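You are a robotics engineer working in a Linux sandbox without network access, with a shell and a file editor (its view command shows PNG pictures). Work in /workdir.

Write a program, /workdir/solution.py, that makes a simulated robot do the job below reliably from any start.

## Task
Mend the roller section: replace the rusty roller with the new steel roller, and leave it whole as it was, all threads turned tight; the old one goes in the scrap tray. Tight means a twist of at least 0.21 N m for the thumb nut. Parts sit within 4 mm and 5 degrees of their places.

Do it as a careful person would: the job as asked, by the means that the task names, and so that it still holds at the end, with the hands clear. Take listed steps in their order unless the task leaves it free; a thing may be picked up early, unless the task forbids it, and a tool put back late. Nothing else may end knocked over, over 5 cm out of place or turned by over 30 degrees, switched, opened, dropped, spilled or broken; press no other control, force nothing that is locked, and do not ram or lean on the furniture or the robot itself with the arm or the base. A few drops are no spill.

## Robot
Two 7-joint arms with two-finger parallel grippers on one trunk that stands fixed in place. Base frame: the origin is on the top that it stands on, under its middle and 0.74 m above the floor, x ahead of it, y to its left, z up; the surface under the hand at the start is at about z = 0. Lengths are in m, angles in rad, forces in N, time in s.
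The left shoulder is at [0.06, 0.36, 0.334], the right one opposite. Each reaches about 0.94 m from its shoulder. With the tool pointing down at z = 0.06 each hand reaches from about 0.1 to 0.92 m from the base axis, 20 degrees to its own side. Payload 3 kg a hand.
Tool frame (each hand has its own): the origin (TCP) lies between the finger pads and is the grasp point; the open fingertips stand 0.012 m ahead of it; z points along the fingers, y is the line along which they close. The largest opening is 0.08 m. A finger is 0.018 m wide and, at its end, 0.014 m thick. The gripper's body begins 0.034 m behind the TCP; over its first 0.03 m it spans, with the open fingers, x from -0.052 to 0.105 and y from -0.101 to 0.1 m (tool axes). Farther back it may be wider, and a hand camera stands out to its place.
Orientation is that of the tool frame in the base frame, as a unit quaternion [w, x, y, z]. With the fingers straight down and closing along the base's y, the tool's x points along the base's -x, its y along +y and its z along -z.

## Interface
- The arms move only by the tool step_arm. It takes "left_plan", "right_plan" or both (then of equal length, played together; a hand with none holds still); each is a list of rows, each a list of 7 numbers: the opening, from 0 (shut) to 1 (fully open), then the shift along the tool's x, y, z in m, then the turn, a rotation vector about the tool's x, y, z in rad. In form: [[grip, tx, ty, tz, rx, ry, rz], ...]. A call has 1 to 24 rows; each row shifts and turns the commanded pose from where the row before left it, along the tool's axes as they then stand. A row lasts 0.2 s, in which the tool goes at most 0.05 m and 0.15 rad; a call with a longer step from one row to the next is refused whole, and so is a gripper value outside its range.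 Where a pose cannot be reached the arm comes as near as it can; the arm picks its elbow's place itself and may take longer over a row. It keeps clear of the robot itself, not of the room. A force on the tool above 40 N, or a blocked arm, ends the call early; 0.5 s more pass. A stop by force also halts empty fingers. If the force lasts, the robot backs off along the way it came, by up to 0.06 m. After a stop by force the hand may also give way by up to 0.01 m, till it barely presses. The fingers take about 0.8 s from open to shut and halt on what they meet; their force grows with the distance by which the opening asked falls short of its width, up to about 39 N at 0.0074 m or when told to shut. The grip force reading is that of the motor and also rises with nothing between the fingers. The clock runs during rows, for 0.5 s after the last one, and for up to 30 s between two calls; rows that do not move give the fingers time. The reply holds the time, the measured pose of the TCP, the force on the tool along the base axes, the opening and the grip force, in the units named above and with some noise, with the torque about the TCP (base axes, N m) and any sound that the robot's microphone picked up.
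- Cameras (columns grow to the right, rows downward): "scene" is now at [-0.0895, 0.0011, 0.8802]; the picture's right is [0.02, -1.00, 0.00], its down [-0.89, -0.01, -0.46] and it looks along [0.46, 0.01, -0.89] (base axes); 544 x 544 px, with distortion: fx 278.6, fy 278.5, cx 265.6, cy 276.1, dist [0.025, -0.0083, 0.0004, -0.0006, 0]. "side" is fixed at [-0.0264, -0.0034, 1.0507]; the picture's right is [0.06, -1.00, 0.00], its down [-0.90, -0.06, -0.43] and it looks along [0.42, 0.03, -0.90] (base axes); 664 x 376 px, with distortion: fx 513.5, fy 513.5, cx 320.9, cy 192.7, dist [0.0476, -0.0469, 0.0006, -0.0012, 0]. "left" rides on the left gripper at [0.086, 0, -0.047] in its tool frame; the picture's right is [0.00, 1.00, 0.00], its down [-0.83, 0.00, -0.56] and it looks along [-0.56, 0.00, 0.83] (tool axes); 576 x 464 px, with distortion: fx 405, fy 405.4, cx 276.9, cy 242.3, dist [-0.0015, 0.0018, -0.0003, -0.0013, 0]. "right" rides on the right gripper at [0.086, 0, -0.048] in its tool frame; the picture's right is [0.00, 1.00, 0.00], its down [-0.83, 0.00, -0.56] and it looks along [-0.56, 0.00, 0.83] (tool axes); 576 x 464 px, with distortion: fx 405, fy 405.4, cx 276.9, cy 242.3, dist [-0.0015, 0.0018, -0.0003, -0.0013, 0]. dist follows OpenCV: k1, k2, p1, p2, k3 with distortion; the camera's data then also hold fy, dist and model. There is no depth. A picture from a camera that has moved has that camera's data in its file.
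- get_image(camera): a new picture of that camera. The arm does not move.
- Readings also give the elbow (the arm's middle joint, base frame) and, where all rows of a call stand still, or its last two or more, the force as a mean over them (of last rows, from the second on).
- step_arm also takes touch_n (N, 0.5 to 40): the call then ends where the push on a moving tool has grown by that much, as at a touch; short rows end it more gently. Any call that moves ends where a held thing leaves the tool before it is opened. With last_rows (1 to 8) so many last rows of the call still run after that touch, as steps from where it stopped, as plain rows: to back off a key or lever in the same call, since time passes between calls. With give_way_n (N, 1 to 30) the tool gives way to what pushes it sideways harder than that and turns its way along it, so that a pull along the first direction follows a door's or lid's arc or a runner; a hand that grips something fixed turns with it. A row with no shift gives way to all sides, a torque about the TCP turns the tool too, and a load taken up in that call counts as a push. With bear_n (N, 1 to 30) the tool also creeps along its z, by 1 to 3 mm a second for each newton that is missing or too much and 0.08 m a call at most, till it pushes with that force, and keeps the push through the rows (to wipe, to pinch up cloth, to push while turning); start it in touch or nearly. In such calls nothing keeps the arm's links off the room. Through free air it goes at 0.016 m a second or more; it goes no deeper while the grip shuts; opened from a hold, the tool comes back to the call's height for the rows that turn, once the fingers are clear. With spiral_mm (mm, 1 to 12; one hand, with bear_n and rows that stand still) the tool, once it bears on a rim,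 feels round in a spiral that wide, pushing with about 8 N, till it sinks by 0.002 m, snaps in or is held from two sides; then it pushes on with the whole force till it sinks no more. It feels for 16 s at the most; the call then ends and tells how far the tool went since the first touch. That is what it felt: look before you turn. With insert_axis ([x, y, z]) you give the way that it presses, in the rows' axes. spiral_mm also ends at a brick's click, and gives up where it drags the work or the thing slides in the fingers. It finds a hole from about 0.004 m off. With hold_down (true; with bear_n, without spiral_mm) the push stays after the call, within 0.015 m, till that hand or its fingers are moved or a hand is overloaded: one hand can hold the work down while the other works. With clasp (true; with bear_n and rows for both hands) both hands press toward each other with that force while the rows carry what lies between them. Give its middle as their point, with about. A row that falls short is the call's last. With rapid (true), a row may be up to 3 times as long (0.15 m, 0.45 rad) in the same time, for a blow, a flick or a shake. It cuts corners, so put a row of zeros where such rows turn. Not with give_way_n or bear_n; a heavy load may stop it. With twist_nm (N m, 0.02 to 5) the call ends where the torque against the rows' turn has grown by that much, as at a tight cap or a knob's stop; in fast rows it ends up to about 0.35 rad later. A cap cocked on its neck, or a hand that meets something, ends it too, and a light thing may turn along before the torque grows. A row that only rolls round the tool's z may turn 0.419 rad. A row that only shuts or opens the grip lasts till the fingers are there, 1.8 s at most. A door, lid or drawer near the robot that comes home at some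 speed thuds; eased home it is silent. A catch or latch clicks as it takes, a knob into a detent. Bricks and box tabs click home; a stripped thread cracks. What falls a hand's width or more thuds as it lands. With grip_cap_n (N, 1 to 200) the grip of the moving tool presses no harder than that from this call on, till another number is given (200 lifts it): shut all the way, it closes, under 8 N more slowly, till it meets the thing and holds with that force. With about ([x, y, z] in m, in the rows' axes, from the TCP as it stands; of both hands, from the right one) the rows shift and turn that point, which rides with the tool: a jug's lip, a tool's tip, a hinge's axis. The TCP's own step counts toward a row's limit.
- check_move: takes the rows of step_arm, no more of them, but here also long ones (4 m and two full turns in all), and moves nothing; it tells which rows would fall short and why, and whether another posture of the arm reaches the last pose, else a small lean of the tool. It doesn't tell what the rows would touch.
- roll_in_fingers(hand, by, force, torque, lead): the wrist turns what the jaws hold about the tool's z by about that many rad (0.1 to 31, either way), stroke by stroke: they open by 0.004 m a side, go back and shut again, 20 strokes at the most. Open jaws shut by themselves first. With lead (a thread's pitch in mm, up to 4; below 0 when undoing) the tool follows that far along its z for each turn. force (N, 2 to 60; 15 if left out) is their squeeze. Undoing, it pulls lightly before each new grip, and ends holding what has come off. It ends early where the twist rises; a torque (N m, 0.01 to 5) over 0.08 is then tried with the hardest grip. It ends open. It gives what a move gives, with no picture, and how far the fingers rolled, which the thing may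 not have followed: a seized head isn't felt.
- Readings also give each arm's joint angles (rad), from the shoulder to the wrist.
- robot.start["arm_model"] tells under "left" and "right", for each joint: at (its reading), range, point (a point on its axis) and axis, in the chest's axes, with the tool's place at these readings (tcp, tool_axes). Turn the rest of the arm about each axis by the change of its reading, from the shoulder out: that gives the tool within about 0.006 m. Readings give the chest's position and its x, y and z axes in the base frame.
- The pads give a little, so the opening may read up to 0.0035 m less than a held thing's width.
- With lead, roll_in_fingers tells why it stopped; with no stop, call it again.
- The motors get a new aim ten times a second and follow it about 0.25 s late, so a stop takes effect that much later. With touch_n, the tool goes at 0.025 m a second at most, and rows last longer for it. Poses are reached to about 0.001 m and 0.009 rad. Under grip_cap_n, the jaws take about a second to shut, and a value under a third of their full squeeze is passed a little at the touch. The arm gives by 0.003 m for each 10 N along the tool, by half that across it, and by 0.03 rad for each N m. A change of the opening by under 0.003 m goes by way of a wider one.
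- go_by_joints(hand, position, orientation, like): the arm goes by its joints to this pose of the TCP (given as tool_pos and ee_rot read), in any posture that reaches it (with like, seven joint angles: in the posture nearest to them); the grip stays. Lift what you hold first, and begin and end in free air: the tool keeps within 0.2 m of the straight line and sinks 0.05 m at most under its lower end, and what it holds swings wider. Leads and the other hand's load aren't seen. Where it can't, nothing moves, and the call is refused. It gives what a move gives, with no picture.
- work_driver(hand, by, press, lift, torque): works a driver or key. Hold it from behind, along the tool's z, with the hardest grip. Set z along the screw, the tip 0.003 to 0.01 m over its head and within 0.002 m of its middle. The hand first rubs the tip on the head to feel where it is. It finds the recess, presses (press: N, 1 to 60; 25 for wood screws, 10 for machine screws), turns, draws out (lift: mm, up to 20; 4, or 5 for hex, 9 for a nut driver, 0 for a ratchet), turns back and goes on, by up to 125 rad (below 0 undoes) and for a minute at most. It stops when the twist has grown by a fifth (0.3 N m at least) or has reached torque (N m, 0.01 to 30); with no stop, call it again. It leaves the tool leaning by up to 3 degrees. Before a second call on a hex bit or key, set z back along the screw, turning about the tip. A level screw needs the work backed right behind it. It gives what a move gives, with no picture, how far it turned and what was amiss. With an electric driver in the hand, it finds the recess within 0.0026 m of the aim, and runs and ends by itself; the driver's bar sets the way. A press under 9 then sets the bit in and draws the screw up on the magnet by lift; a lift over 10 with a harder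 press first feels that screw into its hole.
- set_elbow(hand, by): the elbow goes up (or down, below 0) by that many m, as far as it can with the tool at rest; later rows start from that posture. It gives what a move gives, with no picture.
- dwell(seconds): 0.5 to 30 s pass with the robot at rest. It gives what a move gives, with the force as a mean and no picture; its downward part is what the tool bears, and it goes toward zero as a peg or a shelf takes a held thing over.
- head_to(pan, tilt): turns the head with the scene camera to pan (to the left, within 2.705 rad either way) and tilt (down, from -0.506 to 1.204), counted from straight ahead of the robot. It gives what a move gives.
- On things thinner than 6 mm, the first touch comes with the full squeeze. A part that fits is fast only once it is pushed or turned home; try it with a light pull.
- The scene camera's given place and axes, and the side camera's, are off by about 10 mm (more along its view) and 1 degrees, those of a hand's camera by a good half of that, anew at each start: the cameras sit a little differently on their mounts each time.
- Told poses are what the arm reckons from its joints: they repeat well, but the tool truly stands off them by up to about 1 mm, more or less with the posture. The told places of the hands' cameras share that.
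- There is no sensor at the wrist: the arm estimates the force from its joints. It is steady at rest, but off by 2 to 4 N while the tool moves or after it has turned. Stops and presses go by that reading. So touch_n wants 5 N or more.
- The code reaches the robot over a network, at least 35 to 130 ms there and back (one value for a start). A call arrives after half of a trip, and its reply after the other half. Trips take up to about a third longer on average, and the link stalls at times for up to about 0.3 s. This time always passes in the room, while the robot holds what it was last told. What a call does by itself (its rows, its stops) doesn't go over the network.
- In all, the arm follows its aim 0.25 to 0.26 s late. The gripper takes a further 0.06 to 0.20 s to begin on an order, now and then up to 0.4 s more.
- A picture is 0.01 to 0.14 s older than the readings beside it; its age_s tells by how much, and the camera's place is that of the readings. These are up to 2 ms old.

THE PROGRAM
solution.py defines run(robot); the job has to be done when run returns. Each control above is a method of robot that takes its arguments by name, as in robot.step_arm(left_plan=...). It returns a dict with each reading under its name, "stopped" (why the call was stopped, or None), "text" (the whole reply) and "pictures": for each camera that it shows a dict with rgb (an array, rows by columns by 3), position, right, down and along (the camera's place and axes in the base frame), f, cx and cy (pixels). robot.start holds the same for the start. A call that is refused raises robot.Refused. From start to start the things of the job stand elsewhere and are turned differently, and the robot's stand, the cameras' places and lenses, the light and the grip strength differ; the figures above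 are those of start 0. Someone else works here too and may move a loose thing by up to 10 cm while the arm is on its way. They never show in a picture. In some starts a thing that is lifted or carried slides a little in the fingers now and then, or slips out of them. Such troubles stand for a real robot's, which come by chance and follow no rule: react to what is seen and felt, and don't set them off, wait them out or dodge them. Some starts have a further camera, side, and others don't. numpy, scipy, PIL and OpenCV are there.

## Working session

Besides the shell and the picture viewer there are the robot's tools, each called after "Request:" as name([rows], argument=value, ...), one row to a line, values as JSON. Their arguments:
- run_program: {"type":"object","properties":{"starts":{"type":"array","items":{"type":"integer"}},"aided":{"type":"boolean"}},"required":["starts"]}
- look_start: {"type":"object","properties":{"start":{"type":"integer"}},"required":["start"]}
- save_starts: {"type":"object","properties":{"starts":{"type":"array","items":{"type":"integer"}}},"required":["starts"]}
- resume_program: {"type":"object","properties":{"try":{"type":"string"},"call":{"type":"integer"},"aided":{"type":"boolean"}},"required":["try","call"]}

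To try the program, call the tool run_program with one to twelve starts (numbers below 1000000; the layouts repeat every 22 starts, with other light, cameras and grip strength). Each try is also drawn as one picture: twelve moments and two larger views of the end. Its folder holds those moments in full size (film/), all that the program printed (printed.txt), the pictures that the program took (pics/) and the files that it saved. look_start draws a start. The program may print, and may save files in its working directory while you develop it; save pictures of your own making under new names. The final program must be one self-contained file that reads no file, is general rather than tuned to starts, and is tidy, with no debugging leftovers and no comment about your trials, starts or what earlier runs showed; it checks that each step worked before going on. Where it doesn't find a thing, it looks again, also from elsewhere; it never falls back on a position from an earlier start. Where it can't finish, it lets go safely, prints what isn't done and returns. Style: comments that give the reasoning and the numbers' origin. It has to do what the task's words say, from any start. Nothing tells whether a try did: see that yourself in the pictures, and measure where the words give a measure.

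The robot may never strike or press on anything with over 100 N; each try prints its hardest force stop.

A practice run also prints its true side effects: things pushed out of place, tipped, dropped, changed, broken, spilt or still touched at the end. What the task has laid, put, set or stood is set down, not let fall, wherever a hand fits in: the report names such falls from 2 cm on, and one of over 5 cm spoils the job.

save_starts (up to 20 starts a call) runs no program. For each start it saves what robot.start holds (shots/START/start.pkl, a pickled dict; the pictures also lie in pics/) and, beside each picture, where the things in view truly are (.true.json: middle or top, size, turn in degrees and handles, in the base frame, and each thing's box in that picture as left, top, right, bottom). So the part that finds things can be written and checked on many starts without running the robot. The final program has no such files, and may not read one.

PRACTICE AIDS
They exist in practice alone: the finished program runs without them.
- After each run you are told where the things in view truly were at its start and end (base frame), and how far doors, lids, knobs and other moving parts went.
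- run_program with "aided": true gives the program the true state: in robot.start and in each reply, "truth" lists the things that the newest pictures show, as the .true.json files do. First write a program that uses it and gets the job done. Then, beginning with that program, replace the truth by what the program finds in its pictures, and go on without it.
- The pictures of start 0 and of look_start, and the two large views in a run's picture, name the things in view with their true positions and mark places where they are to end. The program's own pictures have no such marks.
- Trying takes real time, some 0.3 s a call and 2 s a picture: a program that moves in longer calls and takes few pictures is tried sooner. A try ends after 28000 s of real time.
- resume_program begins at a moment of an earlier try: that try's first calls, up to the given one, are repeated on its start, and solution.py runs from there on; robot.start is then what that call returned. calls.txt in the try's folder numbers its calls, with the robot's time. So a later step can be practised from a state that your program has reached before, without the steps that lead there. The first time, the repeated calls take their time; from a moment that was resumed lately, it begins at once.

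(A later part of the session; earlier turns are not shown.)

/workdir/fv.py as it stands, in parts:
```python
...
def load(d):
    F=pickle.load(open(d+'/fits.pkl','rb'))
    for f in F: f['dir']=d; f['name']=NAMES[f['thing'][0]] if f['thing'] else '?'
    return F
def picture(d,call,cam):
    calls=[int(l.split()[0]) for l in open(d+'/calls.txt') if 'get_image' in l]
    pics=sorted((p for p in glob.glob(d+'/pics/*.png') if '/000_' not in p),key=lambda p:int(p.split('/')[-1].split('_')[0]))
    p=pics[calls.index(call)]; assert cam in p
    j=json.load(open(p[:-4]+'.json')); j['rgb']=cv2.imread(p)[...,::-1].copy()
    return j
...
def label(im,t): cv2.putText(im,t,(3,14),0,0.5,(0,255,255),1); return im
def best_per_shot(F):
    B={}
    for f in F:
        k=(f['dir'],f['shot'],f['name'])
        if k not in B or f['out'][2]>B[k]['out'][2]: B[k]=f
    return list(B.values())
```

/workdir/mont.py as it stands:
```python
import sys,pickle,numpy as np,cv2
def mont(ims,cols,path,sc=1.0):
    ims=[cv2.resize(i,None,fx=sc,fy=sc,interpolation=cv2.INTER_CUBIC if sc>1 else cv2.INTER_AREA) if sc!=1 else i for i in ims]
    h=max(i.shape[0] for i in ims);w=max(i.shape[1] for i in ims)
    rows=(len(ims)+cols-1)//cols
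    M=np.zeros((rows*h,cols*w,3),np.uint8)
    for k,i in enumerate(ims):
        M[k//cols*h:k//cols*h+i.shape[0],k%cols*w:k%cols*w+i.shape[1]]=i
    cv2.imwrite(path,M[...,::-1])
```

```bash
cd /workdir/src; sed -n 271,530p f_job.py; cat ../dbg.py; cat ../fv.py
```

```text
        if not self.gripping(thing):
            raise Trouble(f'the fingers missed the {thing.name}')
        self.in_hand = level([-hold, 0, -thing.above], 0)

    def fetch(self, thing, bound_for):
        """Ends with the thing in the hand and lifted clear."""
        if self.held is thing:
            return
        for arm in self.arms_for(thing.pose if thing.pose is not None else BENCH, bound_for):
            self.find(thing, arm)
            with contextlib.suppress(OutOfReach):
                self.grasp(thing, [0] if self.on_stud(thing) else thing.holds)
                break
            if thing is self.new:
                with contextlib.suppress(OutOfReach):
                    self.draw_out(thing)
                    self.find(thing, arm)
                    self.grasp(thing, thing.holds)
                    break
        else:
            raise Trouble(f'neither arm reaches the {thing.name}')
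        if self.on_stud(thing):
            self.unscrew(thing)
        self.held = thing
        arm.go(moved(arm.pose, 0.02 * UP), step=0.005)
        if not self.gripping(thing):
            raise Trouble(f'the {thing.name} did not come up')

    def draw_out(self, roller):
        """Where the hand reaches only an end of the roller, it slides the roller that way and lets go."""
        self.grasp(roller, [-0.065, -0.08, -0.09])
        shift = (0.04 - self.in_hand[0]) * heading(self.arm.pose[5])
        self.arm.go(moved(self.arm.pose, shift + 0.001 * UP), step=0.004)
        roller.pose = moved(roller.pose, shift)
        self.let_go(roller)

    def check_hold(self):
        """Measures how the thing sits in the fingers, for it may have slid."""
        thing, view = self.held, self.arm.look()
        view = view.within(view.hand)
        slack = thing.slack([0.005, 0.0005, 0.002], 0.03, 0.003) * [1, 1, 1, 0.1, 1, 1]
        best = 0
        for shift in (0, 0.005, -0.005, 0.012, -0.012):
            pose, _, share = fit([view], thing.parts, moved(self.in_hand, [shift, 0, 0]), slack, reaches=WIDE)
            if share > best:
                best, in_hand = share, pose
            if share > 0.8:
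                break
        if best > 0.6:
            self.in_hand = in_hand
        return best > 0.6

    def hand_for(self, pose):
        return compose(pose, inverse(self.in_hand))

    def let_go(self, thing):
        self.held = None
        self.arm.jaws(thing.size[1] + 0.014)
        self.arm.go(moved(self.arm.pose, 0.03 * UP), step=0.01)

    def set_down(self, goals):
        """Stands the held thing at one of these poses on the bench or in the tray."""
        thing, arm = self.held, self.arm
        hands = [self.hand_for(goal) for goal in goals]
        hand = hands[self.travel([[at_height(hand, CARRY), hand] for hand in hands])]
        arm.feel(moved(hand, 0.012 * UP), 9, step=0.005)
        if arm.pose[2] > hand[2] + 0.016:
            raise Trouble(f'something is in the way of the {thing.name}')
        if not arm.feel(moved(hand, -0.016 * UP), 6, step=0.002):
            raise Trouble(f'the {thing.name} did not touch down')
        thing.pose = compose(arm.pose, self.in_hand)
        self.let_go(thing)

    def free_spots(self, thing):
        """Poses on the bench with room for the thing and for the hand, near it and not across the frame."""
        rail = point(inverse(self.frame.pose), self.arm.pose[:3])[1]
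        x, y = np.mgrid[0.1:0.7:0.015, -0.7:0.7:0.015].reshape(2, -1)
        places = np.c_[x, y, 0 * x + thing.size[2] / 2]
        span = np.hypot(x - self.arm.shoulder[0], y - self.arm.shoulder[1])
        places = places[(span > NEAREST - 0.03) & (span < FARTHEST + 0.04) & (self.room(places) > 0.03)]
        across = point(inverse(self.frame.pose), places)[:, 1] * np.sign(rail) < RAIL_V
        distance = np.linalg.norm((places - self.arm.pose[:3]) * FLAT, axis=1) + 0.3 * across
        spine = np.linspace(-0.5, 0.5, 9)[:, None] * thing.size * [1, 0, 0]
        spots = []
        for yaw in self.arm.pose[5] + np.arange(-8, 8) * np.pi / 8:
            hand = self.hand_for(level(np.zeros(3), yaw))
            room = self.room(places[:, None] + point(level(np.zeros(3), yaw), spine)).min(axis=1)
            hand_room = self.room(places[:, None] + point(hand, HAND)).min(axis=1)
            cost = (distance + 0.02 * abs(yaw - self.arm.pose[5])
                    + 15 * (np.maximum(0.06 - room, 0) + np.maximum(MARGIN - hand_room, 0)))
            spots += [(cost[k], level(places[k], yaw)) for k in np.argsort(cost)[:7:6]]
        return [spot for _, spot in sorted(spots, key=lambda spot: spot[0])][:10]

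    def seat(self, thing):
        """Lowers the held thing onto its place in the frame, and keeps hold of it."""
        arm = self.arm
        turns = np.arange(8) * np.pi / 4 if thing.round else np.array([0, np.pi])
        seats = [compose(thing.seat, level(np.zeros(3), angle)) for angle in turns]
        # A nut is set on with the wrist wound back, ready for a long first stroke.
        best = arm.easy_yaw(self.frame.pose) + 1.5 if thing.round else arm.bearing(self.frame.pose)
        seats.sort(key=lambda seat: abs(wrap(self.frame.pose[5] + seat[5] - best)))
        hands = [self.hand_for(compose(self.frame.pose, seat)) for seat in seats]
        # From beside and above its place, the load does not hide the stud or the slot.
        aside = np.sign(thing.seat[1]) * 0.02 * heading(self.frame.pose[5] + np.pi / 2) * (thing in self.keepers)
        seat = seats[self.travel([[at_height(moved(hand, aside), CARRY + 0.01), at_height(hand, CARRY), hand] for hand in hands])]
        if not self.check_hold():
            raise Trouble(f'the {thing.name} sits badly in the fingers')
        share, frame = self.measure(self.look(self.frame), self.frame, self.frame.pose)
        if share < 0.45:
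            raise Trouble('the frame is no longer where it was')
        self.frame.pose = frame
        hand = self.hand_for(compose(frame, seat))
        # The thing's underside, or the roller's stubs, start 4 mm over the first thing that they can meet.
        clear = STUD_TOP + 0.004 + thing.size[2] / 2 - seat[2] if thing is not self.new else 0.02
        arm.go(at_height(hand, CARRY))
        arm.settle(moved(hand, clear * UP))
        if not arm.feel(moved(hand, -0.012 * UP), 6, step=0.002):
            raise Trouble(f'the {thing.name} did not touch down')
        thing.pose = compose(arm.pose, self.in_hand)

    def confirm(self, thing):
        """Looks whether the thing sits in its place; the task allows 4 mm and 5 degrees."""
        self.find(thing, self.arm)
        off = compose(inverse(compose(self.frame.pose, thing.seat)), thing.pose)
        if np.hypot(*off[:2]) > 0.003 or abs(off[2]) > 0.0015 or abs(off[4]) * thing.size[0] > 0.003:
            raise Trouble(f'the {thing.name} does not sit in its place')

    # ---- The threads

    def regrip(self, axis, z, yaw):
        self.arm.spin(0.042, yaw)
        self.arm.go(level(axis * FLAT + z * UP, yaw))

    def unscrew(self, nut):
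        """Turns the gripped nut, stroke by stroke, till it comes off in the fingers."""
        arm, axis = self.arm, nut.pose[:3]
        easy, first, turned = arm.easy_yaw(axis), nut.pose[2] + nut.above, 0
        for _ in range(13):
            start = arm.pose[5]
            if arm.spin(0, easy + STROKE, LEAD * (easy + STROKE - start)):
                raise Trouble('the hand was stopped while it undid the nut')
            turned += arm.pose[5] - start
            # The stud holds 6.1 turns of thread. A nut that is off rests on its end.
            z = min(first + LEAD * turned, STUD_TOP + 0.002 + nut.above)
            if turned > 6.4 * 2 * np.pi and not arm.feel(moved(arm.pose, 0.008 * UP), 7, step=0.002):
                return
            self.regrip(axis, z, easy - STROKE)
        raise Trouble('the nut does not come off')

    def screw_on(self, nut):
        """Runs the nut down with a light grip, which spares the thread, then makes it tight."""
        arm, axis = self.arm, point(self.frame.pose, nut.seat[:3])
        easy, lowest = arm.easy_yaw(axis), self.frame.pose[2] + NUT_Z + nut.above - 0.0005
        # The first stroke, about the nut's own axis, starts the thread before the fingers let go.
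        z, first = nut.pose[2] - 0.0005, nut.pose[5]
        turns = np.linspace(0, easy - STROKE - arm.pose[5], 32)
        way = [arm.wound(self.hand_for(level(axis * FLAT + (z + LEAD * a) * UP, first + a))) for a in turns]
        arm.play(arm.rows(way, 0.01, 0.14), twist_nm=0.3)
        z += LEAD * turns[-1] + nut.above
        self.regrip(axis, z, arm.pose[5])
        self.regrip(axis, z, easy + STROKE)
        for _ in range(13):
            sink = min(LEAD * (arm.pose[5] - easy + STROKE), z - lowest)
            if arm.spin(0, easy - STROKE, -sink, twist_nm=0.18, grip_cap_n=22) and z < lowest + 0.003:
                break
            z -= sink
            self.regrip(axis, z, easy + STROKE)
        # 0.21 N m is asked for. A tight nut stops the next try at once: the wrist gives by only 0.15 rad.
        for twist in (0.3, 0.26, 0.26, 0.26):
            self.regrip(axis, lowest, easy + 1.3)
            arm.spin(0.042, easy + 1.0, rate=0.1)
            stopped = arm.spin(0, easy - 0.5, rate=0.04, twist_nm=twist, grip_cap_n=200)
            if stopped and twist < 0.3 and arm.pose[5] > easy + 0.7:
                return
        raise Trouble('the nut does not get tight')

    # ---- The job

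    def outside(self, thing):
        return point(self.frame.pose, thing.seat[:3] * [1, 2.2, 1])

    def take_off(self, thing):
        self.fetch(thing, self.outside(thing))
        self.arm.go(at_height(self.arm.pose, CARRY - 0.01), step=0.01)
        if thing in self.keepers:
            self.check_hold()
        self.set_down(self.free_spots(thing))
        self.find(thing, self.arm)
        if thing.pose[2] > thing.size[2]:
            raise Trouble(f'the {thing.name} does not lie on the bench')

    def scrap(self, roller):
        if self.held is None:
            self.find(self.tray)
        self.fetch(roller, self.tray.pose)
        self.arm.go(at_height(self.arm.pose, CARRY), step=0.01)
        self.check_hold()
        yaw = self.arm.facing(self.tray.pose)
        self.set_down([level(self.tray.pose[:3] * FLAT + 0.024 * UP + along * heading(yaw), yaw + other)
                       for along in (0, -0.015) for other in (0, np.pi)])
        self.find(roller, self.arm)
        if self.tray.gap_to(point(roller.pose, [[-BODY, 0, 0], [BODY, 0, 0]])).max() > 0 or roller.pose[2] > 0.03:
            raise Trouble('the rusty roller does not lie in the tray')

    def put_on(self, thing):
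        self.fetch(thing, point(self.frame.pose, thing.seat[:3]))
        self.seat(thing)
        if thing in self.nuts:
            self.held = None
            self.screw_on(thing)
            thing.pose = compose(self.frame.pose, thing.seat)
        self.let_go(thing)
        self.confirm(thing)

    def recover(self):
        """After trouble: notes a lost load, and lifts the hand clear."""
        arm = self.arm
        if arm is None:
            return
        if self.held and not self.gripping(self.held):
            self.held.pose = level(self.on_bench(self.held, compose(arm.pose, self.in_hand)), arm.pose[5])
            self.held = None
        if not self.held:
            arm.jaws(min(arm.gap + 0.012, 0.054))
        arm.play(arm.rows([level(at_height(arm.pose, max(arm.pose[2], CARRY))[:3], arm.pose[5])], 0.01, 0.1))

    def attempt(self, step, *things):
        for _ in range(TRIES):
            try:
                step(*things)
                return True
            except (Trouble, self.robot.Refused) as trouble:
                print(f'Trouble: {trouble}.')
                self.recover()
        return False

    def work(self):
        self.bare, self.idle = None, ()
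        for arm in self.arms:
            arm.stow()
        if not self.attempt(self.survey):
            return
        rails = sorted(zip(self.nuts, self.keepers), key=lambda pair: self.arms_for(pair[0].pose)[0] is not self.arm)
        steps = [(self.take_off, thing) for pair in rails for thing in pair]
        steps += [(self.scrap, self.old), (self.put_on, self.new)]
        steps += [(self.put_on, thing) for pair in rails[::-1] for thing in pair[::-1]]
        for step, thing in steps:
            if not self.attempt(step, thing):
                print('Not done:', thing.name)
                return
        self.use(None)


def run(robot):
    Job(robot).work()

# ================= development shim (not part of the final program) =================
import builtins, pickle, time, traceback, inspect
_LOG=open('log.txt','w',buffering=1)
np.set_printoptions(precision=4,suppress=True,linewidth=200)
_S=dict(call=0,t=0,truth=[],depth=0,shot=None,fits=[],job=None)
def print(*a,**k): builtins.print('[%4d %5.0f]'%(_S['call'],_S['t'])+' '*_S['depth'],*a,file=_LOG,**k)
class _Proxy:
    def __init__(s,r): s._r=r; s.start=r.start; s.Refused=r.Refused
    def __getattr__(s,n):
        f=getattr(s._r,n)
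        def g(**k):
            _S['call']+=1
            try: rep=f(**k)
            except s.Refused as e:
                print('REFUSED',n,str(e)[:200]); raise
            _S['t']=rep.get('t',_S['t'])
            if n=='get_image': _S['truth']=rep.get('truth',[]); _S['shot']=(_S['call'],k['camera'])
            if n=='step_arm':
                side='left' if 'left_plan' in k else 'right'; _S['rep']=(side,rep)
                if rep['stopped']: print('  stop:',rep['stopped'][:90],'z %.4f'%rep[side+'_tool_pos'][2],'F',rep[side+'_wrist_force'],'grip',rep[side+'_finger_gap'],rep[side+'_finger_force'])
            for l in rep.get('text','').split('\n'):
                if 'sound' in l or 'heard' in l: print('  SOUND',l[:120])
            return rep
        return g
_NAMES={'new roller':'steel roller','keeper':'yellow keeper bar','frame':'roller section frame'}
def _err(name,pose):
    T=[t for t in _S['truth'] if t['name']==_NAMES.get(name,name) and 'centre' in t]
    if not T: return ''
    t=min(T,key=lambda t:np.linalg.norm(np.array(t['centre'])-pose[:3])); c=np.array(t['centre'])*([1,1,0] if name=='frame' else 1)
    dy=0 if name=='thumb nut' else np.degrees(wrap(pose[5]-np.radians(t['yaw']+(90 if name in('frame','keeper') else 0)),np.pi))
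    return 'ERR %s %.1f tilt %s'%(((pose[:3]-c)*1000).round(1),dy,t['tilt'])
_fit=fit
def fit(views,parts,pose,slack,mount=None,mount_slack=None,reaches=(12,8,5,3,2,2)):
    tr=[]; out=_fit(views,parts,pose,slack,mount,mount_slack,reaches,tr)
    per=''
    if tr and len(views)==1:
        w,m=tr[0][4],tr[0][5]; per=' '.join('%d:%d/%d'%(i,(abs(m[w==i])<1.5).sum(),(w==i).sum()) for i in np.unique(w))
    _S['per']=per
    job=_S['job']; names=[i for i,t in enumerate(job.things) if t.parts is parts]
    _S['fits'].append(dict(by=inspect.stack(0)[1].function,shot=_S['shot'],thing=names,guess=np.array(pose),slack=np.array(slack),out=out,truth=_S['truth'],mount=job.arm.mount if job.arm else None,
        gap=job.arm.gap if job.arm else None,poses=[t.pose for t in job.things],held=job.things.index(job.held) if job.held else None,in_hand=job.in_hand,in_camera=job.arm.in_camera if job.arm else None,idle=getattr(job,'idle',())))
    return out
def _wrap(name,after=None,quiet=False):
    f=getattr(Job,name)
    def g(self,*a,**k):
        lab=' '.join(getattr(x,'name',getattr(x,'side','')) for x in a).strip()
        if not quiet: print(name,lab,self.arm.side if self.arm else '-')
        _S['depth']+=1
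        try: r=f(self,*a,**k)
        finally: _S['depth']-=1
        if after: print(' '+name,lab,after(self,r,*a))
        return r
    setattr(Job,name,g)
for _n in ('survey','take_off','scrap','put_on','unscrew','screw_on','draw_out','overview','recover'): _wrap(_n)
_wrap('measure',lambda s,r,v,t,g:'%.2f %s d %s %s | %s'%(r[0],r[1],((r[1]-g)*1000).round(1),_err(t.name,r[1]),_S['per'][:70]),True)
_wrap('calibrate',lambda s,r,a:'share %.2f mount %s frame %s %s'%(_S['fits'][-1]['out'][2],a.mount,s.frame.pose,_err('frame',s.frame.pose)),True)
_wrap('check_hold',lambda s,r:'%s %s %.2f %s %s | %s'%(s.held.name,r,_S['fits'][-1]['out'][2],(s.in_hand*1000).round(1),_err(s.held.name,compose(s.arm.pose,s.in_hand)),_S['per']),True)
_wrap('head_matches',lambda s,r,v,t:' ; '.join('%s %s'%(p[[0,1,5]].round(2),_err(t.name,p)) for p in r[:2]),True)
_wrap('grasp',lambda s,r,t,h:'%s hold %s gap %.4f F %s'%(s.arm.pose,s.in_hand[0],s.arm.gap,_S['rep'][1][s.arm.side+'_finger_force']),True)
_wrap('free_spots',lambda s,r,t:'%s room %.3f'%(r[0][[0,1,5]],s.room(r[0][None,:3])[0]) if r else 'none',True)
_wrap('seat',lambda s,r,t:'off %s'%((compose(inverse(compose(s.frame.pose,t.seat)),t.pose)[:3]*1000).round(1)),True)
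_wrap('confirm',lambda s,r,t:'off %s'%((compose(inverse(compose(s.frame.pose,t.seat)),t.pose)[:5]*1000).round(1)),True)
_spin=Arm.spin
def _spin2(self,opening,yaw,*a,**k):
    y0=self.pose[5]; r=_spin(self,opening,yaw,*a,**k)
    if r: print('  spin stopped after %.2f'%(self.pose[5]-y0),k)
    return r
Arm.spin=_spin2
_reaches=Arm.reaches
def _reaches2(self,way):
    r=_reaches(self,way)
    if not r: print('  unreachable',self.side,way[-1].round(3))
    return r
Arm.reaches=_reaches2
_init=Job.__init__
def _init2(self,robot): _S['job']=self; _init(self,robot)
Job.__init__=_init2
_run=run
def run(robot):
    t0=time.process_time()
    try: _run(_Proxy(robot))
    except Exception: print(traceback.format_exc()); builtins.print('CRASH')
    print('END cpu %.0f'%(time.process_time()-t0))
    pickle.dump(_S['fits'],open('fits.pkl','wb'))
    L=open('log.txt').read().split('\n')
    builtins.print('\n'.join(l[:110] for l in L if 'Trouble' in l or 'Not done' in l or 'END' in l)[-700:])
import pickle,json,glob,sys,time
import numpy as np,cv2
from mont import mont
for f in sorted(glob.glob('/workdir/src/*.py')): exec(open(f).read())
np.set_printoptions(precision=4,suppress=True,linewidth=200)
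NAMES=['frame','tray','old','new','nut0','nut1','keeper0','keeper1']
def load(d):
    F=pickle.load(open(d+'/fits.pkl','rb'))
    for f in F: f['dir']=d; f['name']=NAMES[f['thing'][0]] if f['thing'] else '?'
    return F
def picture(d,call,cam):
    calls=[int(l.split()[0]) for l in open(d+'/calls.txt') if 'get_image' in l]
    pics=sorted((p for p in glob.glob(d+'/pics/*.png') if '/000_' not in p),key=lambda p:int(p.split('/')[-1].split('_')[0]))
    p=pics[calls.index(call)]; assert cam in p
    j=json.load(open(p[:-4]+'.json')); j['rgb']=cv2.imread(p)[...,::-1].copy()
    return j
def partsof(f,i):
    return [bare_frame_parts(f['idle']) if f['idle'] else whole_frame_parts(),tray_parts(),roller_parts(rusty=True),roller_parts(),nut_parts(),nut_parts(),keeper_parts(),keeper_parts()][i]
def view_of(f,occl=True):
    v=View(picture(f['dir'],*f['shot']),f['mount']); v.hand=compose(v.told,f['in_camera'])
    fingers=[Part(box([0,s*(f['gap']/2+0.016),0.011],[0.026,0.03,0.05])) for s in (-1,1)]
    v.hidden_by.append((fingers,v.hand)); i=f['thing'][0]
    if f['by']=='check_hold': return v.within(v.hand)
    if f['held'] is not None: v.hidden_by.append((partsof(f,f['held']),compose(v.hand,f['in_hand'])))
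    if f['idle'] and occl: v.hidden_by+=[(partsof(f,k),p) for k,p in enumerate(f['poses']) if p is not None and k not in (i,1,f['held'])]
    return v
def draw(view,parts,pose,sc=1,crop=None):
    places,pixels,normals,which=outline(view,parts,pose); miss=edge_offsets(view,parts,pixels,normals,which,2)
    im=cv2.resize(view.rgb.astype(np.uint8),None,fx=sc,fy=sc,interpolation=cv2.INTER_CUBIC)
    for p,m in zip(pixels,miss):
        c=(0,255,0) if abs(m)<0.7 else (0,120,255) if abs(m)<1.5 else (255,0,0) if np.isfinite(m) else (255,0,255)
        cv2.circle(im,tuple(np.round(((p+0.5)*sc-0.5)*16).astype(int)),20,c,-1,cv2.LINE_AA,4)
    if crop:
        c=np.clip((view.project(pose[None,:3])[0][0]*sc).astype(int),crop,np.array(im.shape[1::-1])-crop); im=im[c[1]-crop:c[1]+crop,c[0]-crop:c[0]+crop].copy()
    return im
def label(im,t): cv2.putText(im,t,(3,14),0,0.5,(0,255,255),1); return im
def best_per_shot(F):
    B={}
    for f in F:
        k=(f['dir'],f['shot'],f['name'])
        if k not in B or f['out'][2]>B[k]['out'][2]: B[k]=f
    return list(B.values())
```

View /workdir/start0/pics/000_scene.png

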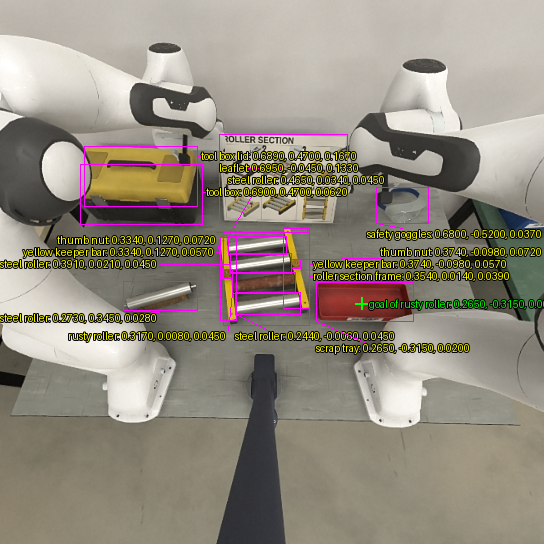

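```bash
cd /workdir; ls runs/ runs/015*; cat t10.py; cat t9.py; cat vt.py | head -80; cat mont.py ed.py
```

```text
runs/:
003_start0
004_start0
005_start0
006_start0
007_start0
008_start0
009_start0
010_start1
010_start13
010_start19
010_start21
010_start4
010_start5
011_start1
011_start11
011_start13
011_start4
012_start1
013_start1
013_start13
014_start0
014_start19
015_start0
015_start1
015_start11
015_start12
015_start19
015_start4

runs/015_start0:
calls.txt
film
film.png
fits.pkl
log.txt
pics
printed.txt
solution.py

runs/015_start1:
calls.txt
film
film.png
fits.pkl
log.txt
pics
printed.txt
solution.py

runs/015_start11:
calls.txt
film
film.png
fits.pkl
log.txt
pics
printed.txt
solution.py

runs/015_start12:
calls.txt
film
film.png
fits.pkl
log.txt
pics
printed.txt
solution.py

runs/015_start19:
calls.txt
film
film.png
fits.pkl
log.txt
pics
printed.txt
solution.py

runs/015_start4:
calls.txt
film
film.png
fits.pkl
log.txt
pics
printed.txt
solution.py
from fv import *
F=best_per_shot(load('runs/015_start0'))+best_per_shot(load('runs/015_start1'))
ims=[]
for f in F:
    if f['name'] in('old','new') and len(ims)<20 and not (f['dir'][-1]=='0' and f['shot'][0]>380):
        v=view_of(f); ims.append(label(draw(v,partsof(f,f['thing'][0]),f['out'][0]),'%s %d %s %.2f'%(f['dir'][-2:],f['shot'][0],f['by'],f['out'][2])))
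mont(ims,5,'v/a.png',0.7)
from fv import *
import vt
F=best_per_shot(load('runs/014_start0')+load('runs/014_start19'))
P=dict(r=14.7,low=-3.5,ct=0.7,cb=0.7,bore=4.45,bz=1.1)
def mk(P):
    d={k:v/1000 for k,v in P.items()}; o=np.zeros(3); h=0.0075; r=d['r']
    body=Part(rings(o,2,[(d['low'],r-0.0005),(d['low']+d['cb'],r),(h-d['ct'],r),(h,r-0.0005)]),'yellow')
    body.planes=Part(rings(o,2,[(d['low'],r),(h-0.002,r)])).planes
    return [body,disc(o,2,h-d['bz'],d['bore'],'light',-1)]
VS=[]
for f in F:
    if f['name'].startswith('nut') and f['shot'][0] not in (108,200):
        v=view_of(f,False); VS.append([v,f['out'][0]*[1,1,1,0,0,1]-[0,0,.0005,0,0,0],f])
TR=vt.dims(P,['low','bore','bz','ct'],mk,VS,[.005,.005,.005,.003,.003,0],8)
ims=[]
for v,p,f in VS:
    print(f['shot'],f['by'],p); ims.append(label(draw(v,mk(P),p,2,170),'%d'%f['shot'][0]))
mont(ims,5,'v/a.png')
import pickle,numpy as np,cv2,time
from mont import mont
for f in ('a_geom','b_model','c_vision'): exec(open(f'/workdir/src/{f}.py').read())
np.set_printoptions(precision=4,suppress=True,linewidth=200)
def draw(tr,sc=1):
    view,places,pixels,normals,which,miss=tr
    im=cv2.resize(view.rgb.astype(np.uint8),None,fx=sc,fy=sc,interpolation=cv2.INTER_CUBIC)
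    for p,m in zip(pixels,miss):
        c=(0,255,0) if abs(m)<0.7 else (0,120,255) if abs(m)<1.5 else (255,0,0) if np.isfinite(m) else (255,0,255)
        cv2.circle(im,tuple(np.round(((p+0.5)*sc-0.5)*16).astype(int)),16,c,-1,cv2.LINE_AA,4)
    return im
def fingers(d):
    g=d['gap']/2
    return ([Part(box([0,s*(g+0.015),-0.011],[0.026,0.032,0.05])) for s in (-1,1)],pose_of(d['pos'],d['R']))
def tpose(t,dyaw=0,z=None):
    p=np.r_[t['centre'],0,0,np.radians(t['yaw']+dyaw)]
    if z is not None:p[2]=z
    return p
def calib(D):
    fr=[t for t in D[0]['truth'] if t['name']=='roller section frame'][0]
    V=[View(d['pic'],np.zeros(6),[fingers(d)]) for d in D if d['tag']=='cal']
    return fit(V,frame_parts(),tpose(fr,90,0),[.01,.01,.001,.002,.002,.03],np.zeros(6),[.006]*3+[.012]*3,reaches=(30,20,12,8,5,3,2.5,2))
def sdist(view,part,pose,pts):
    px,ah=view.project(point(pose,part.corners)); px=px[ah]
    H=px[cv2.convexHull(px.astype(np.float32),returnPoints=False)[:,0]]
    e=np.roll(H,-1,0)-H; n=np.c_[e[:,1],-e[:,0]]/(np.hypot(*e.T)[:,None]+1e-12)
    return (pts@n.T-(H*n).sum(1)).max(1)
def dims(P,keys,mk,VS,slack,its=6,reaches=(8,5,4)):
    slack=np.array(slack)
    for it in range(its):
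        parts=mk(P); pert=[mk({**P,k:P[k]+0.05}) for k in keys]
        A=np.eye(len(keys))*3.0; B=np.zeros(len(keys)); shs=[]; TR=[]
        for e in VS:
            v=e[0]; pp=parts
            tr=[]; e[1],_,sh=fit([v],parts,e[1],slack,reaches=reaches,trace=tr); shs.append(sh); TR.append(tr[0])
            _,places,pix,nor,which,miss=tr[0]; ok=np.isfinite(miss); pts=(pix+nor*miss[:,None])[ok]; which=which[ok]
            def res(pp,pose):
                r=np.zeros(len(pts))
                for j in np.unique(which): r[which==j]=sdist(v,pp[j],pose,pts[which==j])
                return r
            r0=res(parts,e[1]); Jd=np.array([(res(q,e[1])-r0)/0.05 for q in pert]).T
            Jp=np.array([(res(parts,e[1]+np.eye(6)[k]*1e-4)-r0)/1e-4 for k in range(6)]).T
            w=1/(1+(r0/(3.0 if it<its/2 else 1.2))**2)**2
            N=(Jp.T*w)@Jp+np.diag(1/slack.clip(1e-6)**2); C=(Jd.T*w)@Jp
            A+=(Jd.T*w)@Jd-C@np.linalg.solve(N,C.T); B+=-(Jd.T*w)@r0+C@np.linalg.solve(N,(Jp.T*w)@r0)
        for k,x in zip(keys,np.linalg.solve(A,B)): P[k]+=x
        print('%.3f'%np.mean(shs),{k:round(float(v),2) for k,v in P.items()})
    return TR
import sys,pickle,numpy as np,cv2
def mont(ims,cols,path,sc=1.0):
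    ims=[cv2.resize(i,None,fx=sc,fy=sc,interpolation=cv2.INTER_CUBIC if sc>1 else cv2.INTER_AREA) if sc!=1 else i for i in ims]
    h=max(i.shape[0] for i in ims);w=max(i.shape[1] for i in ims)
    rows=(len(ims)+cols-1)//cols
    M=np.zeros((rows*h,cols*w,3),np.uint8)
    for k,i in enumerate(ims):
        M[k//cols*h:k//cols*h+i.shape[0],k%cols*w:k%cols*w+i.shape[1]]=i
    cv2.imwrite(path,M[...,::-1])
def sub(path,*pairs):
    s=open(path).read()
    for a,b in zip(pairs[::2],pairs[1::2]):
        assert s.count(a)==1,(path,s.count(a),a)
        s=s.replace(a,b)
    open(path,'w').write(s)
def between(path,a,b,new):
    s=open(path).read(); i=s.index(a); j=s.index(b,i+1) if b else len(s)
    open(path,'w').write(s[:i]+new+s[j:])
```

```bash
cd /workdir; d=$(ls -d runs/015*/*0* | head -1); ls runs/015*/ ; find runs -name log.txt | head -20
```

```text
runs/015_start0/:
calls.txt
film
film.png
fits.pkl
log.txt
pics
printed.txt
solution.py

runs/015_start1/:
calls.txt
film
film.png
fits.pkl
log.txt
pics
printed.txt
solution.py

runs/015_start11/:
calls.txt
film
film.png
fits.pkl
log.txt
pics
printed.txt
solution.py

runs/015_start12/:
calls.txt
film
film.png
fits.pkl
log.txt
pics
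printed.txt
solution.py

runs/015_start19/:
calls.txt
film
film.png
fits.pkl
log.txt
pics
printed.txt
solution.py

runs/015_start4/:
calls.txt
film
film.png
fits.pkl
log.txt
pics
printed.txt
solution.py
runs/015_start12/log.txt
runs/015_start11/log.txt
runs/015_start0/log.txt
runs/012_start1/log.txt
runs/014_start19/log.txt
runs/014_start0/log.txt
runs/015_start1/log.txt
runs/015_start4/log.txt
runs/013_start1/log.txt
runs/015_start19/log.txt
runs/013_start13/log.txtls: cannot access 'runs/015*/*0*': No such file or directory
```

```bash
cd /workdir; cat > t11.py <<'E'
from fv import *
ims=[]
for s in (0,1,4,11,12):
    F=best_per_shot(load('runs/015_start%d'%s)); n=0
    for f in F:
        if f['name'] in('old','new') and f['by']=='check_hold' and n<2:
            n+=1
            p=picture(f['dir'],*f['shot']); ims.append(label(p['rgb'],'%s %d %s %s'%(f['dir'][-2:],f['shot'][0],f['name'],(f['guess'][:3]*1000).round())))
mont(ims[:9],3,'v/a.png',0.9)
E
python3 t11.py; cut -c1-170 runs/015_start0/log.txt | sed -n 1,110p
```

```text
[   7    18] survey  -
[   7    18]  overview  -
[   9    19]   head_matches frame [0.35 0.02 0.16] ERR [0. 6. 0.] -0.8 tilt 0 ; [0.49 0.04 0.16] ERR [132.  30.   0.] -0.8 tilt 0
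[   9    19]   head_matches scrap tray [ 0.27 -0.32  1.54]  ; [ 0.27 -0.26  1.6 ] 
[   9    19]   head_matches new roller [0.29 0.36 1.83] ERR [14. 15. -8.] -4.1 tilt 0 ; [ 0.68 -0.25  2.95] ERR [ 212. -280.  -25.] 69.0 tilt 0
[  31    67]   calibrate right share 0.94 mount [ 0.0021 -0.0001  0.0016  0.0009  0.0092 -0.0108] frame [ 0.3548  0.016  -0.0001  0.001   0.0003  0.185 ] ERR [ 0.8  2.  -
[  58   118]   calibrate left share 0.88 mount [-0.0018 -0.002   0.0034  0.0037  0.011   0.0003] frame [0.3547 0.0145 0.0001 0.0003 0.0002 0.1762] ERR [0.7 0.5 0.1] 0.1 t
[  58   118] take_off thumb nut left
[  61   121]   measure thumb nut 0.83 [ 0.3747 -0.0977  0.072  -0.0031 -0.0025  0.1762] d [ 0.   0.1 -0.1 -3.3 -2.7  0. ] ERR [ 0.7  0.3 -0. ] 0.0 tilt 0 | 0:47/57 1:14/1
[  64   123]    measure thumb nut 0.97 [ 0.3746 -0.0968  0.0723  0.0013  0.0002  0.1762] d [-0.1  0.9  0.3  4.4  2.6  0. ] ERR [0.6 1.2 0.3] 0.0 tilt 0 | 0:63/64 1:16/16
[  75   133]   grasp thumb nut [ 0.3741 -0.0964  0.0812 -0.0071 -0.0037 -0.9693] hold 0.0 gap 0.0290 F 38.8
[  75   133]  unscrew thumb nut left
[ 106   211]   free_spots thumb nut [ 0.43   -0.205   1.4346] room 0.075
[ 111   228]    stop: stopped in row 9 (left hand): the force on the tool changed by as much as was asked; the c z 0.0170 F [0.3, 0.5, 0.4] grip 0.029 39.0
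[ 117   238]   measure thumb nut 0.94 [ 0.4302 -0.2073  0.0071 -0.0046  0.0063  1.4335] d [-0.3 -1.9 -0.9 -2.9  2.2  0. ] ERR [ 0.2 -0.3 -0.9] 0.0 tilt 0 | 0:40/43 1:11/1
[ 117   238] take_off keeper left
[ 120   242]   measure keeper 1.00 [ 0.3744 -0.0976  0.0581  0.0007  0.0053  0.1767] d [-0.3  0.2  1.   0.5  5.   0.5] ERR [0.4 0.4 1.1] 0.1 tilt 0 | 0:156/156 4:6/6 6:8/
[ 123   244]    measure keeper 0.99 [ 0.3751 -0.0971  0.0566  0.0011  0.0004  0.1768] d [ 0.7  0.5 -1.5  0.4 -4.9  0. ] ERR [ 1.1  0.9 -0.4] 0.1 tilt 0 | 0:185/185 4:10/1
[ 137   256]   grasp keeper [ 0.3826 -0.0959  0.0643  0.0058 -0.0025  0.1822] hold -0.007 gap 0.0218 F 39.4
[ 140   259]   check_hold  keeper True 0.98 [-7.8 -0.  -7.1 -0.   5.2 -3.8] ERR [-0.1 -0.   0.3] 0.2 tilt 0 | 0:186/187 4:17/20
[ 140   259]   free_spots keeper [ 0.49   -0.325   1.3603] room 0.112
[ 141   259]    unreachable left [ 0.492 -0.317  0.014 -0.    -0.005 -4.919]
[ 142   259]    unreachable left [ 0.492 -0.317  0.014 -0.    -0.005 -4.919]
[ 143   259]    unreachable left [ 0.492 -0.317  0.014 -0.    -0.005 -4.919]
[ 147   271]    stop: stopped in row 10 (left hand): the force on the tool changed by as much as was asked; the  z 0.0142 F [0.4, 0.9, 0.8] grip 0.0218 39.6
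[ 152   277]   measure keeper 1.00 [ 0.476  -0.3104  0.0059  0.0162 -0.0063 -1.7807] d [  0.3   0.2  -1.2  14.6 -10.2  -0.7] ERR [ 1.   0.6 -1.1] -0.0 tilt 0 | 0:201/201 
[ 152   277] take_off thumb nut left
[ 162   301]   measure thumb nut 0.90 [ 0.3342  0.1281  0.0715  0.0055 -0.004   0.1762] d [-0.5  1.3 -0.6  5.2 -4.3  0. ] ERR [ 0.2  1.1 -0.5] 0.0 tilt 0 | 0:49/56 1:15/1
[ 165   302]    measure thumb nut 0.94 [ 0.3338  0.1278  0.0724  0.0024 -0.0024  0.1762] d [-0.4 -0.2  0.9 -3.1  1.6  0. ] ERR [-0.2  0.8  0.4] 0.0 tilt 0 | 0:59/63 1:16/
[ 172   310]   grasp thumb nut [ 0.3338  0.1275  0.0813  0.0024 -0.0037  1.0606] hold 0.0 gap 0.0286 F 38.6
[ 172   310]  unscrew thumb nut right
[ 200   379]   free_spots thumb nut [0.415  0.26   5.0298] room 0.066
[ 205   396]    stop: stopped in row 9 (right hand): the force on the tool changed by as much as was asked; the  z 0.0177 F [0.8, -1.3, -0.1] grip 0.0284 39.2
[ 210   403]   measure thumb nut 0.38 [ 0.4191  0.268   0.0001 -0.0013  0.0018 -1.2542] d [ 3.7  6.9 -8.6 -1.7 -1.   0. ] ERR [ 3.1  8.  -7.9] 0.0 tilt 0 | 0:22/40 1:2/10
[ 210   403]   measure thumb nut 0.48 [ 0.4183  0.2666  0.0016 -0.0007  0.0013  0.    ] d [ 2.9  5.4 -7.1 -0.7  1.3  0. ] ERR [ 2.3  6.6 -6.4] 0.0 tilt 0 | 0:25/40 1:2/10
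[ 210   403]   measure thumb nut 0.00 [0.3214 0.2391 0.0087 0.     0.     0.    ] d [0. 0. 0. 0. 0. 0.] ERR [-94.6 -20.9   0.7] 0.0 tilt 0 | 
[ 210   403]   measure thumb nut 0.00 [0.3714 0.3371 0.0087 0.     0.     0.    ] d [0. 0. 0. 0. 0. 0.] ERR [-44.6  77.1   0.7] 0.0 tilt 0 | 
[ 213   405]   measure thumb nut 0.55 [ 0.4208  0.2711 -0.0057 -0.003   0.0028  0.    ] d [ 2.5  4.5 -7.3 -2.4  1.5  0. ] ERR [  4.8  11.1 -13.7] 0.0 tilt 0 | 0:30/39 1:2
[ 213   405]   measure thumb nut 0.93 [ 0.4157  0.2622  0.0071  0.0037 -0.0029  0.    ] d [-2.6 -2.3  5.5  3.7 -2.9  0. ] ERR [-0.3  2.2 -0.9] 0.0 tilt 0 | 0:39/43 1:11/1
[ 213   405]   measure thumb nut 0.00 [0.3183 0.2406 0.0016 0.     0.     0.    ] d [0. 0. 0. 0. 0. 0.] ERR [-97.7 -19.4  -6.4] 0.0 tilt 0 | 
[ 213   405]   measure thumb nut 0.00 [0.3723 0.3426 0.0016 0.     0.     0.    ] d [0. 0. 0. 0. 0. 0.] ERR [-43.7  82.6  -6.4] 0.0 tilt 0 | 
[ 213   405] take_off keeper right
[ 216   409]   measure keeper 1.00 [ 0.3336  0.1283  0.0578 -0.0002  0.003   0.1848] d [-1.1  1.5  0.6 -0.4  2.8  8.6] ERR [-0.4  1.3  0.8] 0.6 tilt 0 | 0:155/155 4:5/5 6
[ 219   412]    measure keeper 0.99 [ 0.3341  0.1278  0.0569 -0.0002 -0.0003  0.1845] d [ 0.5 -0.4 -0.9  0.  -3.3 -0.3] ERR [ 0.1  0.8 -0.1] 0.6 tilt 0 | 0:185/185 4:10/1
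[ 231   422]   grasp keeper [ 0.3408  0.1291  0.0646  0.0014 -0.0062  0.1842] hold -0.007 gap 0.0218 F 38.8
[ 234   425]   check_hold  keeper True 0.97 [-7.   0.3 -7.4 -0.   8.6  0.2] ERR [-0.4  1.7 -0.2] 0.6 tilt 0 | 0:183/186 4:20/23
[ 234   425]   free_spots keeper [0.43   0.365  2.1477] room 0.088
[ 235   425]    unreachable right [ 0.419  0.359  0.014  0.    -0.009 -0.994]
[ 236   425]    unreachable right [ 0.419  0.359  0.014  0.    -0.009 -0.994]
[ 237   425]    unreachable right [ 0.419  0.359  0.014  0.    -0.009 -0.994]
[ 238   425]    unreachable right [ 0.426  0.371  0.014  0.    -0.009  2.148]
[ 239   425]    unreachable right [ 0.426  0.371  0.014  0.    -0.009  2.148]
[ 240   425]    unreachable right [ 0.426  0.371  0.014  0.    -0.009  2.148]
[ 244   436]    stop: stopped in row 9 (right hand): the force on the tool changed by as much as was asked; the  z 0.0149 F [0.6, -0.2, 0.3] grip 0.0218 39.4
[ 249   441]   measure keeper 1.00 [ 0.385   0.3353  0.008  -0.0046  0.0013  1.3635] d [-0.5 -0.2  0.6  0.2  1.7  2.3] ERR [-1.   1.3  1. ] 0.1 tilt 0 | 0:154/154 4:8/8 6
[ 249   441] scrap rusty roller right
[ 259   466]   measure scrap tray 0.85 [ 0.2645 -0.3146  0.0192 -0.0003  0.0005  1.5689] d [-5.5  1.4 -0.8 -0.3  0.5 24. ] ERR [-0.5  0.4 -0.8] -0.1 tilt 0 | 0:205/221
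[ 262   469]   measure rusty roller 0.79 [ 0.3175  0.0073  0.0459  0.0002 -0.0136  1.7482] d [ -0.2  -0.7   0.8  -0.  -13.4   1.1] ERR [ 0.5 -0.7  0.9] 0.2 tilt 0 | 0:144
[ 265   471]    measure rusty roller 0.77 [ 0.3172  0.0089  0.0454  0.0002 -0.0006  1.748 ] d [-0.3  1.7 -0.6 -0.  13.  -0.2] ERR [0.2 0.9 0.4] 0.2 tilt 0 | 0:145/180 3:3
[ 279   484]   grasp rusty roller [ 0.3108  0.0438  0.0501  0.0018  0.0041 -1.3938] hold 0.035 gap 0.0396 F 38.9
[ 282   488]   check_hold  rusty roller True 0.33 [36.6 -0.1 -4.8 -0.  -3.9  1.1] ERR [ 0.6 -0.3  0.5] 0.2 tilt 0 | 0:104/206 1:4/138 2:21/49
[ 286   497]    stop: stopped in row 9 (left hand): the force on the tool changed by as much as was asked; the c z 0.0295 F [-0.5, 0.0, -3.7] grip 0.0396 38.7
[ 291   502]   measure rusty roller 0.20 [ 0.2619 -0.3141  0.0287 -0.      0.031  -1.5352] d [-2.7  0.8  4.2 -0.  29.2 37.4] ERR [-2.1  0.9  4.7] 2.0 tilt 0 | 0:24/168 1:
[ 291   502]   measure rusty roller 0.57 [ 0.2193 -0.3554  0.0245  0.     -0.0069  1.5662] d [ 0.7  3.5  0.   0.  -6.9  6.8] ERR [-44.7 -40.4   0.5] -0.3 tilt 0 | 0:108/1
[ 291   502]   measure rusty roller 0.36 [ 0.3075 -0.3571  0.023   0.     -0.0051  1.5703] d [-1.1  3.8 -1.5  0.  -5.1 10.9] ERR [ 43.5 -42.1  -1. ] -0.0 tilt 0 | 0:64/14
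[ 291   502]   measure rusty roller 0.59 [ 0.2196 -0.3208  0.0249 -0.      0.0063  1.5754] d [ 1.  -9.9  0.5 -0.   6.3 16.1] ERR [-44.4  -5.8   0.9] 0.3 tilt 0 | 0:123/15
[ 294   510]   measure rusty roller 0.60 [ 0.2213 -0.3115  0.0272 -0.      0.0082  1.5761] d [1.7 9.3 2.3 0.  1.9 0.6] ERR [-42.7   3.5   3.2] 0.3 tilt 0 | 0:136/175 1:1/
[ 294   510]   measure rusty roller 0.60 [ 0.2213 -0.3081  0.0272 -0.      0.0048  1.5735] d [ 1.7  6.7  2.3 -0.   4.8 14.1] ERR [-42.7   6.9   3.2] 0.2 tilt 0 | 0:136/17
[ 294   510]   measure rusty roller 0.60 [ 0.2213 -0.3041  0.0272 -0.      0.0054  1.574 ] d [ 1.7 -1.3  2.3 -0.   5.4 14.6] ERR [-42.7  10.9   3.2] 0.2 tilt 0 | 0:135/17
[ 294   510]   measure rusty roller 0.55 [ 0.2213 -0.3545  0.0272  0.     -0.0019  1.569 ] d [ 1.7  8.3  2.2  0.  -1.9  9.7] ERR [-42.7 -39.5   3.2] -0.1 tilt 0 | 0:121/1
[ 294   510] put_on new roller left
[ 304   540]   measure new roller 0.42 [ 0.281   0.346   0.0221 -0.      0.0158  1.809 ] d [ -6.  -14.    2.1  -0.   15.8 -21.5] ERR [ 8.   1.  -5.9] -5.4 tilt 0 | 0:74/1
[ 304   540]   measure new roller 0.79 [0.273  0.3459 0.0294 0.     0.0015 1.9088] d [ 8.  -6.1  9.4  0.   1.5 10.5] ERR [0.  0.9 1.4] 0.4 tilt 0 | 0:130/167 1:15/16 2:7/
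[ 304   540]   measure new roller 0.79 [ 0.273   0.3459  0.0294  0.     -0.0002  1.9076] d [ 4.   9.9  9.4  0.  -0.2  9.3] ERR [0.  0.9 1.4] 0.3 tilt 0 | 0:130/167 1:15/1
[ 304   540]   measure new roller 0.77 [ 0.26    0.3517  0.0121 -0.      0.0154  1.9151] d [ -1.  -10.3  -7.9  -0.   15.4  16.8] ERR [-13.    6.7 -15.9] 0.7 tilt 0 | 0:13
[ 307   548]    measure new roller 0.65 [ 0.273   0.347   0.0319 -0.     -0.0555  1.8949] d [  0.    1.2   2.5  -0.  -55.4 -12.7] ERR [0.  2.  3.9] -0.4 tilt 0 | 0:153/21
[ 321   561]   grasp new roller [ 0.2794  0.3282  0.0359 -0.004   0.0021  1.899 ] hold 0.02 gap 0.0396 F 39.2
[ 325   566]    check_hold  new roller True 0.81 [  8.4   0.1  -7.   -0.  -13.2   5.7] ERR [ 2.  -9.9  0.4] 0.3 tilt 1 | 0:170/187
[ 326   566]    measure frame 0.55 [ 0.3574  0.0153 -0.0019  0.0008 -0.0006  0.1844] d [ 2.8  0.8 -2.   0.6 -0.9  8.2] ERR [ 3.4  1.3 -1.9] 0.6 tilt 0 | 0:43/126 5:82/95 
[ 330   571]     stop: stopped in row 3 (right hand): the force on the tool changed by as much as was asked; the  z 0.0671 F [0.0, -0.7, -2.7] grip 0.0396 39.1
[ 330   571]   seat new roller off [-0.8  0.9 16.9]
[ 335   575]    measure new roller 0.77 [ 0.3154  0.0152  0.0662  0.0041 -0.0301  1.7469] d [ -4.4   7.7   6.2   0.  -30.7  -3.7] ERR [-0.6 -0.8  8.2] 0.1 tilt 12 | 0:145
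[ 335   575] Trouble: the new roller does not sit in its place.
[ 335   575] recover  right
[ 337   577] put_on new roller right
[ 340   578]   measure new roller 0.80 [ 0.3152  0.015   0.0687  0.0041 -0.0218  1.7437] d [-0.3 -0.1  2.5  0.   8.4 -3.2] ERR [-0.8 -1.  10.7] -0.1 tilt 12 | 0:143/163 1
[ 343   580]    measure new roller 0.59 [ 0.316   0.0199  0.0552  0.0041 -0.1252  1.7558] d [   0.8    4.9  -13.6    0.  -103.4   12.1] ERR [-0.   3.9 -2.8] 0.6 tilt 12 |
[ 357   594]   grasp new roller [ 0.3218 -0.0144  0.0559 -0.0018 -0.0041  1.7578] hold 0.035 gap 0.0396 F 38.5
[ 361   598]    check_hold  new roller True 0.20 [  32.     0.2    2.1    0.  -105.9   -2.9] ERR [-0.6  0.9 -0.2] 0.1 tilt 12 | 0:60/215 1:8/129 2:9/35
[ 362   598]    measure frame 0.47 [ 0.3564  0.017  -0.0028  0.0011 -0.0013  0.1872] d [-1.   1.7 -0.8  0.3 -0.7  2.8] ERR [ 2.4  3.  -2.8] 0.7 tilt 0 | 0:50/125 1:16/38 
[ 368   605]     stop: stopped in row 9 (right hand): the force on the tool changed by as much as was asked; the  z 0.0520 F [-1.9, 0.2, -2.8] grip 0.0396 39.3
[ 368   605]   seat new roller off [0.1 1.4 8.7]
[ 373   610]    measure new roller 0.77 [0.3178 0.0096 0.0465 0.0039 0.0064 1.755 ] d [-0.3 -0.2 -4.4 -0.  10.4 -5.5] ERR [-0.2  1.6  1.5] 0.6 tilt 0 | 0:145/157 1:14/31 
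[ 373   610] Trouble: the new roller does not sit in its place.
[ 373   610] recover  right
[ 375   612] put_on new roller right
[ 378   613]   measure new roller 0.70 [0.3174 0.0118 0.0455 0.0039 0.0169 1.7553] d [-0.4  2.2 -1.  -0.  10.5  0.3] ERR [-0.6  3.8  0.5] 0.6 tilt 0 | 0:145/153 1:0/32 2:
[ 378   613]   measure new roller 0.71 [ 0.3174  0.0118  0.0454 -0.      0.0163  1.7554] d [-0.4  0.2 -1.1 -0.  16.3 -7.3] ERR [-0.6  3.8  0.4] 0.6 tilt 0 | 0:146/153 1:0
[ 378   613]   measure new roller 0.42 [ 0.2906  0.0001  0.0529 -0.     -0.0219  1.758 ] d [ -5.2  -3.5   6.4  -0.  -21.9 -38.6] ERR [-27.4  -7.9   7.9] 0.7 tilt 0 | 0:75
[ 378   613]   measure new roller 0.70 [ 0.2859  0.0203  0.0184 -0.     -0.0111  1.757 ] d [-12.   28.7 -28.1  -0.  -11.1 -39.6] ERR [-32.1  12.3 -26.6] 0.7 tilt 0 | 0:11
[ 381   619]    measure new roller 0.80 [ 0.3175  0.0095  0.045   0.     -0.0021  1.7552] d [  0.1  -2.3  -0.4   0.  -18.4  -0.1] ERR [-0.5  1.5 -0. ] 0.6 tilt 0 | 0:157/
[ 395   632]   grasp new roller [ 0.3238 -0.0246  0.05   -0.0015 -0.0013  1.7549] hold 0.035 gap 0.0394 F 39.2
[ 399   636]    check_hold  new roller True 0.38 [34.8  0.4 -5.   0.   3.1  1.9] ERR [-0.3  0.5  0. ] 0.5 tilt 0 | 0:131/220 1:2/136 2:16/33
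[ 400   636]    measure frame 0.49 [ 0.3567  0.0172 -0.003   0.0014 -0.0013  0.1819] d [ 0.3  0.2 -0.3  0.3  0.1 -5.4] ERR [ 2.7  3.2 -3. ] 0.4 tilt 0 | 0:48/127 1:19/39 
[ 403   640]     stop: stopped in row 8 (right hand): the force on the tool changed by as much as was asked; the  z 0.0561 F [-0.5, 1.2, -3.2] grip 0.0394 39.0
[ 403   640]   seat new roller off [0.8 1.3 9.4]
[ 408   645]    measure new roller 0.75 [ 0.3169  0.0117  0.0457 -0.0005  0.0094  1.756 ] d [-1.4  0.8 -5.6  0.  11.9 -0.8] ERR [-0.1  1.7  0.7] 0.6 tilt 0 | 0:142/154 1:
[ 408   645]    measure new roller 0.72 [0.3168 0.0084 0.0537 0.     0.0704 1.748 ] d [ 0.5 -2.5  2.5  0.  70.4 19.2] ERR [-0.2 -1.6  8.7] 0.2 tilt 0 | 0:129/156 1:20/34 
[ 408   645]    measure new roller 0.47 [ 0.2902 -0.0001  0.0539  0.     -0.0173  1.7593] d [ -6.1  -7.    2.6   0.  -17.3 -37.3] ERR [-26.8 -10.1   8.9] 0.8 tilt 0 | 0:7
[ 408   645]    measure new roller 0.59 [0.3555 0.0113 0.0697 0.     0.0762 1.7505] d [  5.2  -7.5  18.4   0.   76.2 -12.3] ERR [-35.5  -9.7  24.7] 0.3 tilt 0 | 0:118/158
```

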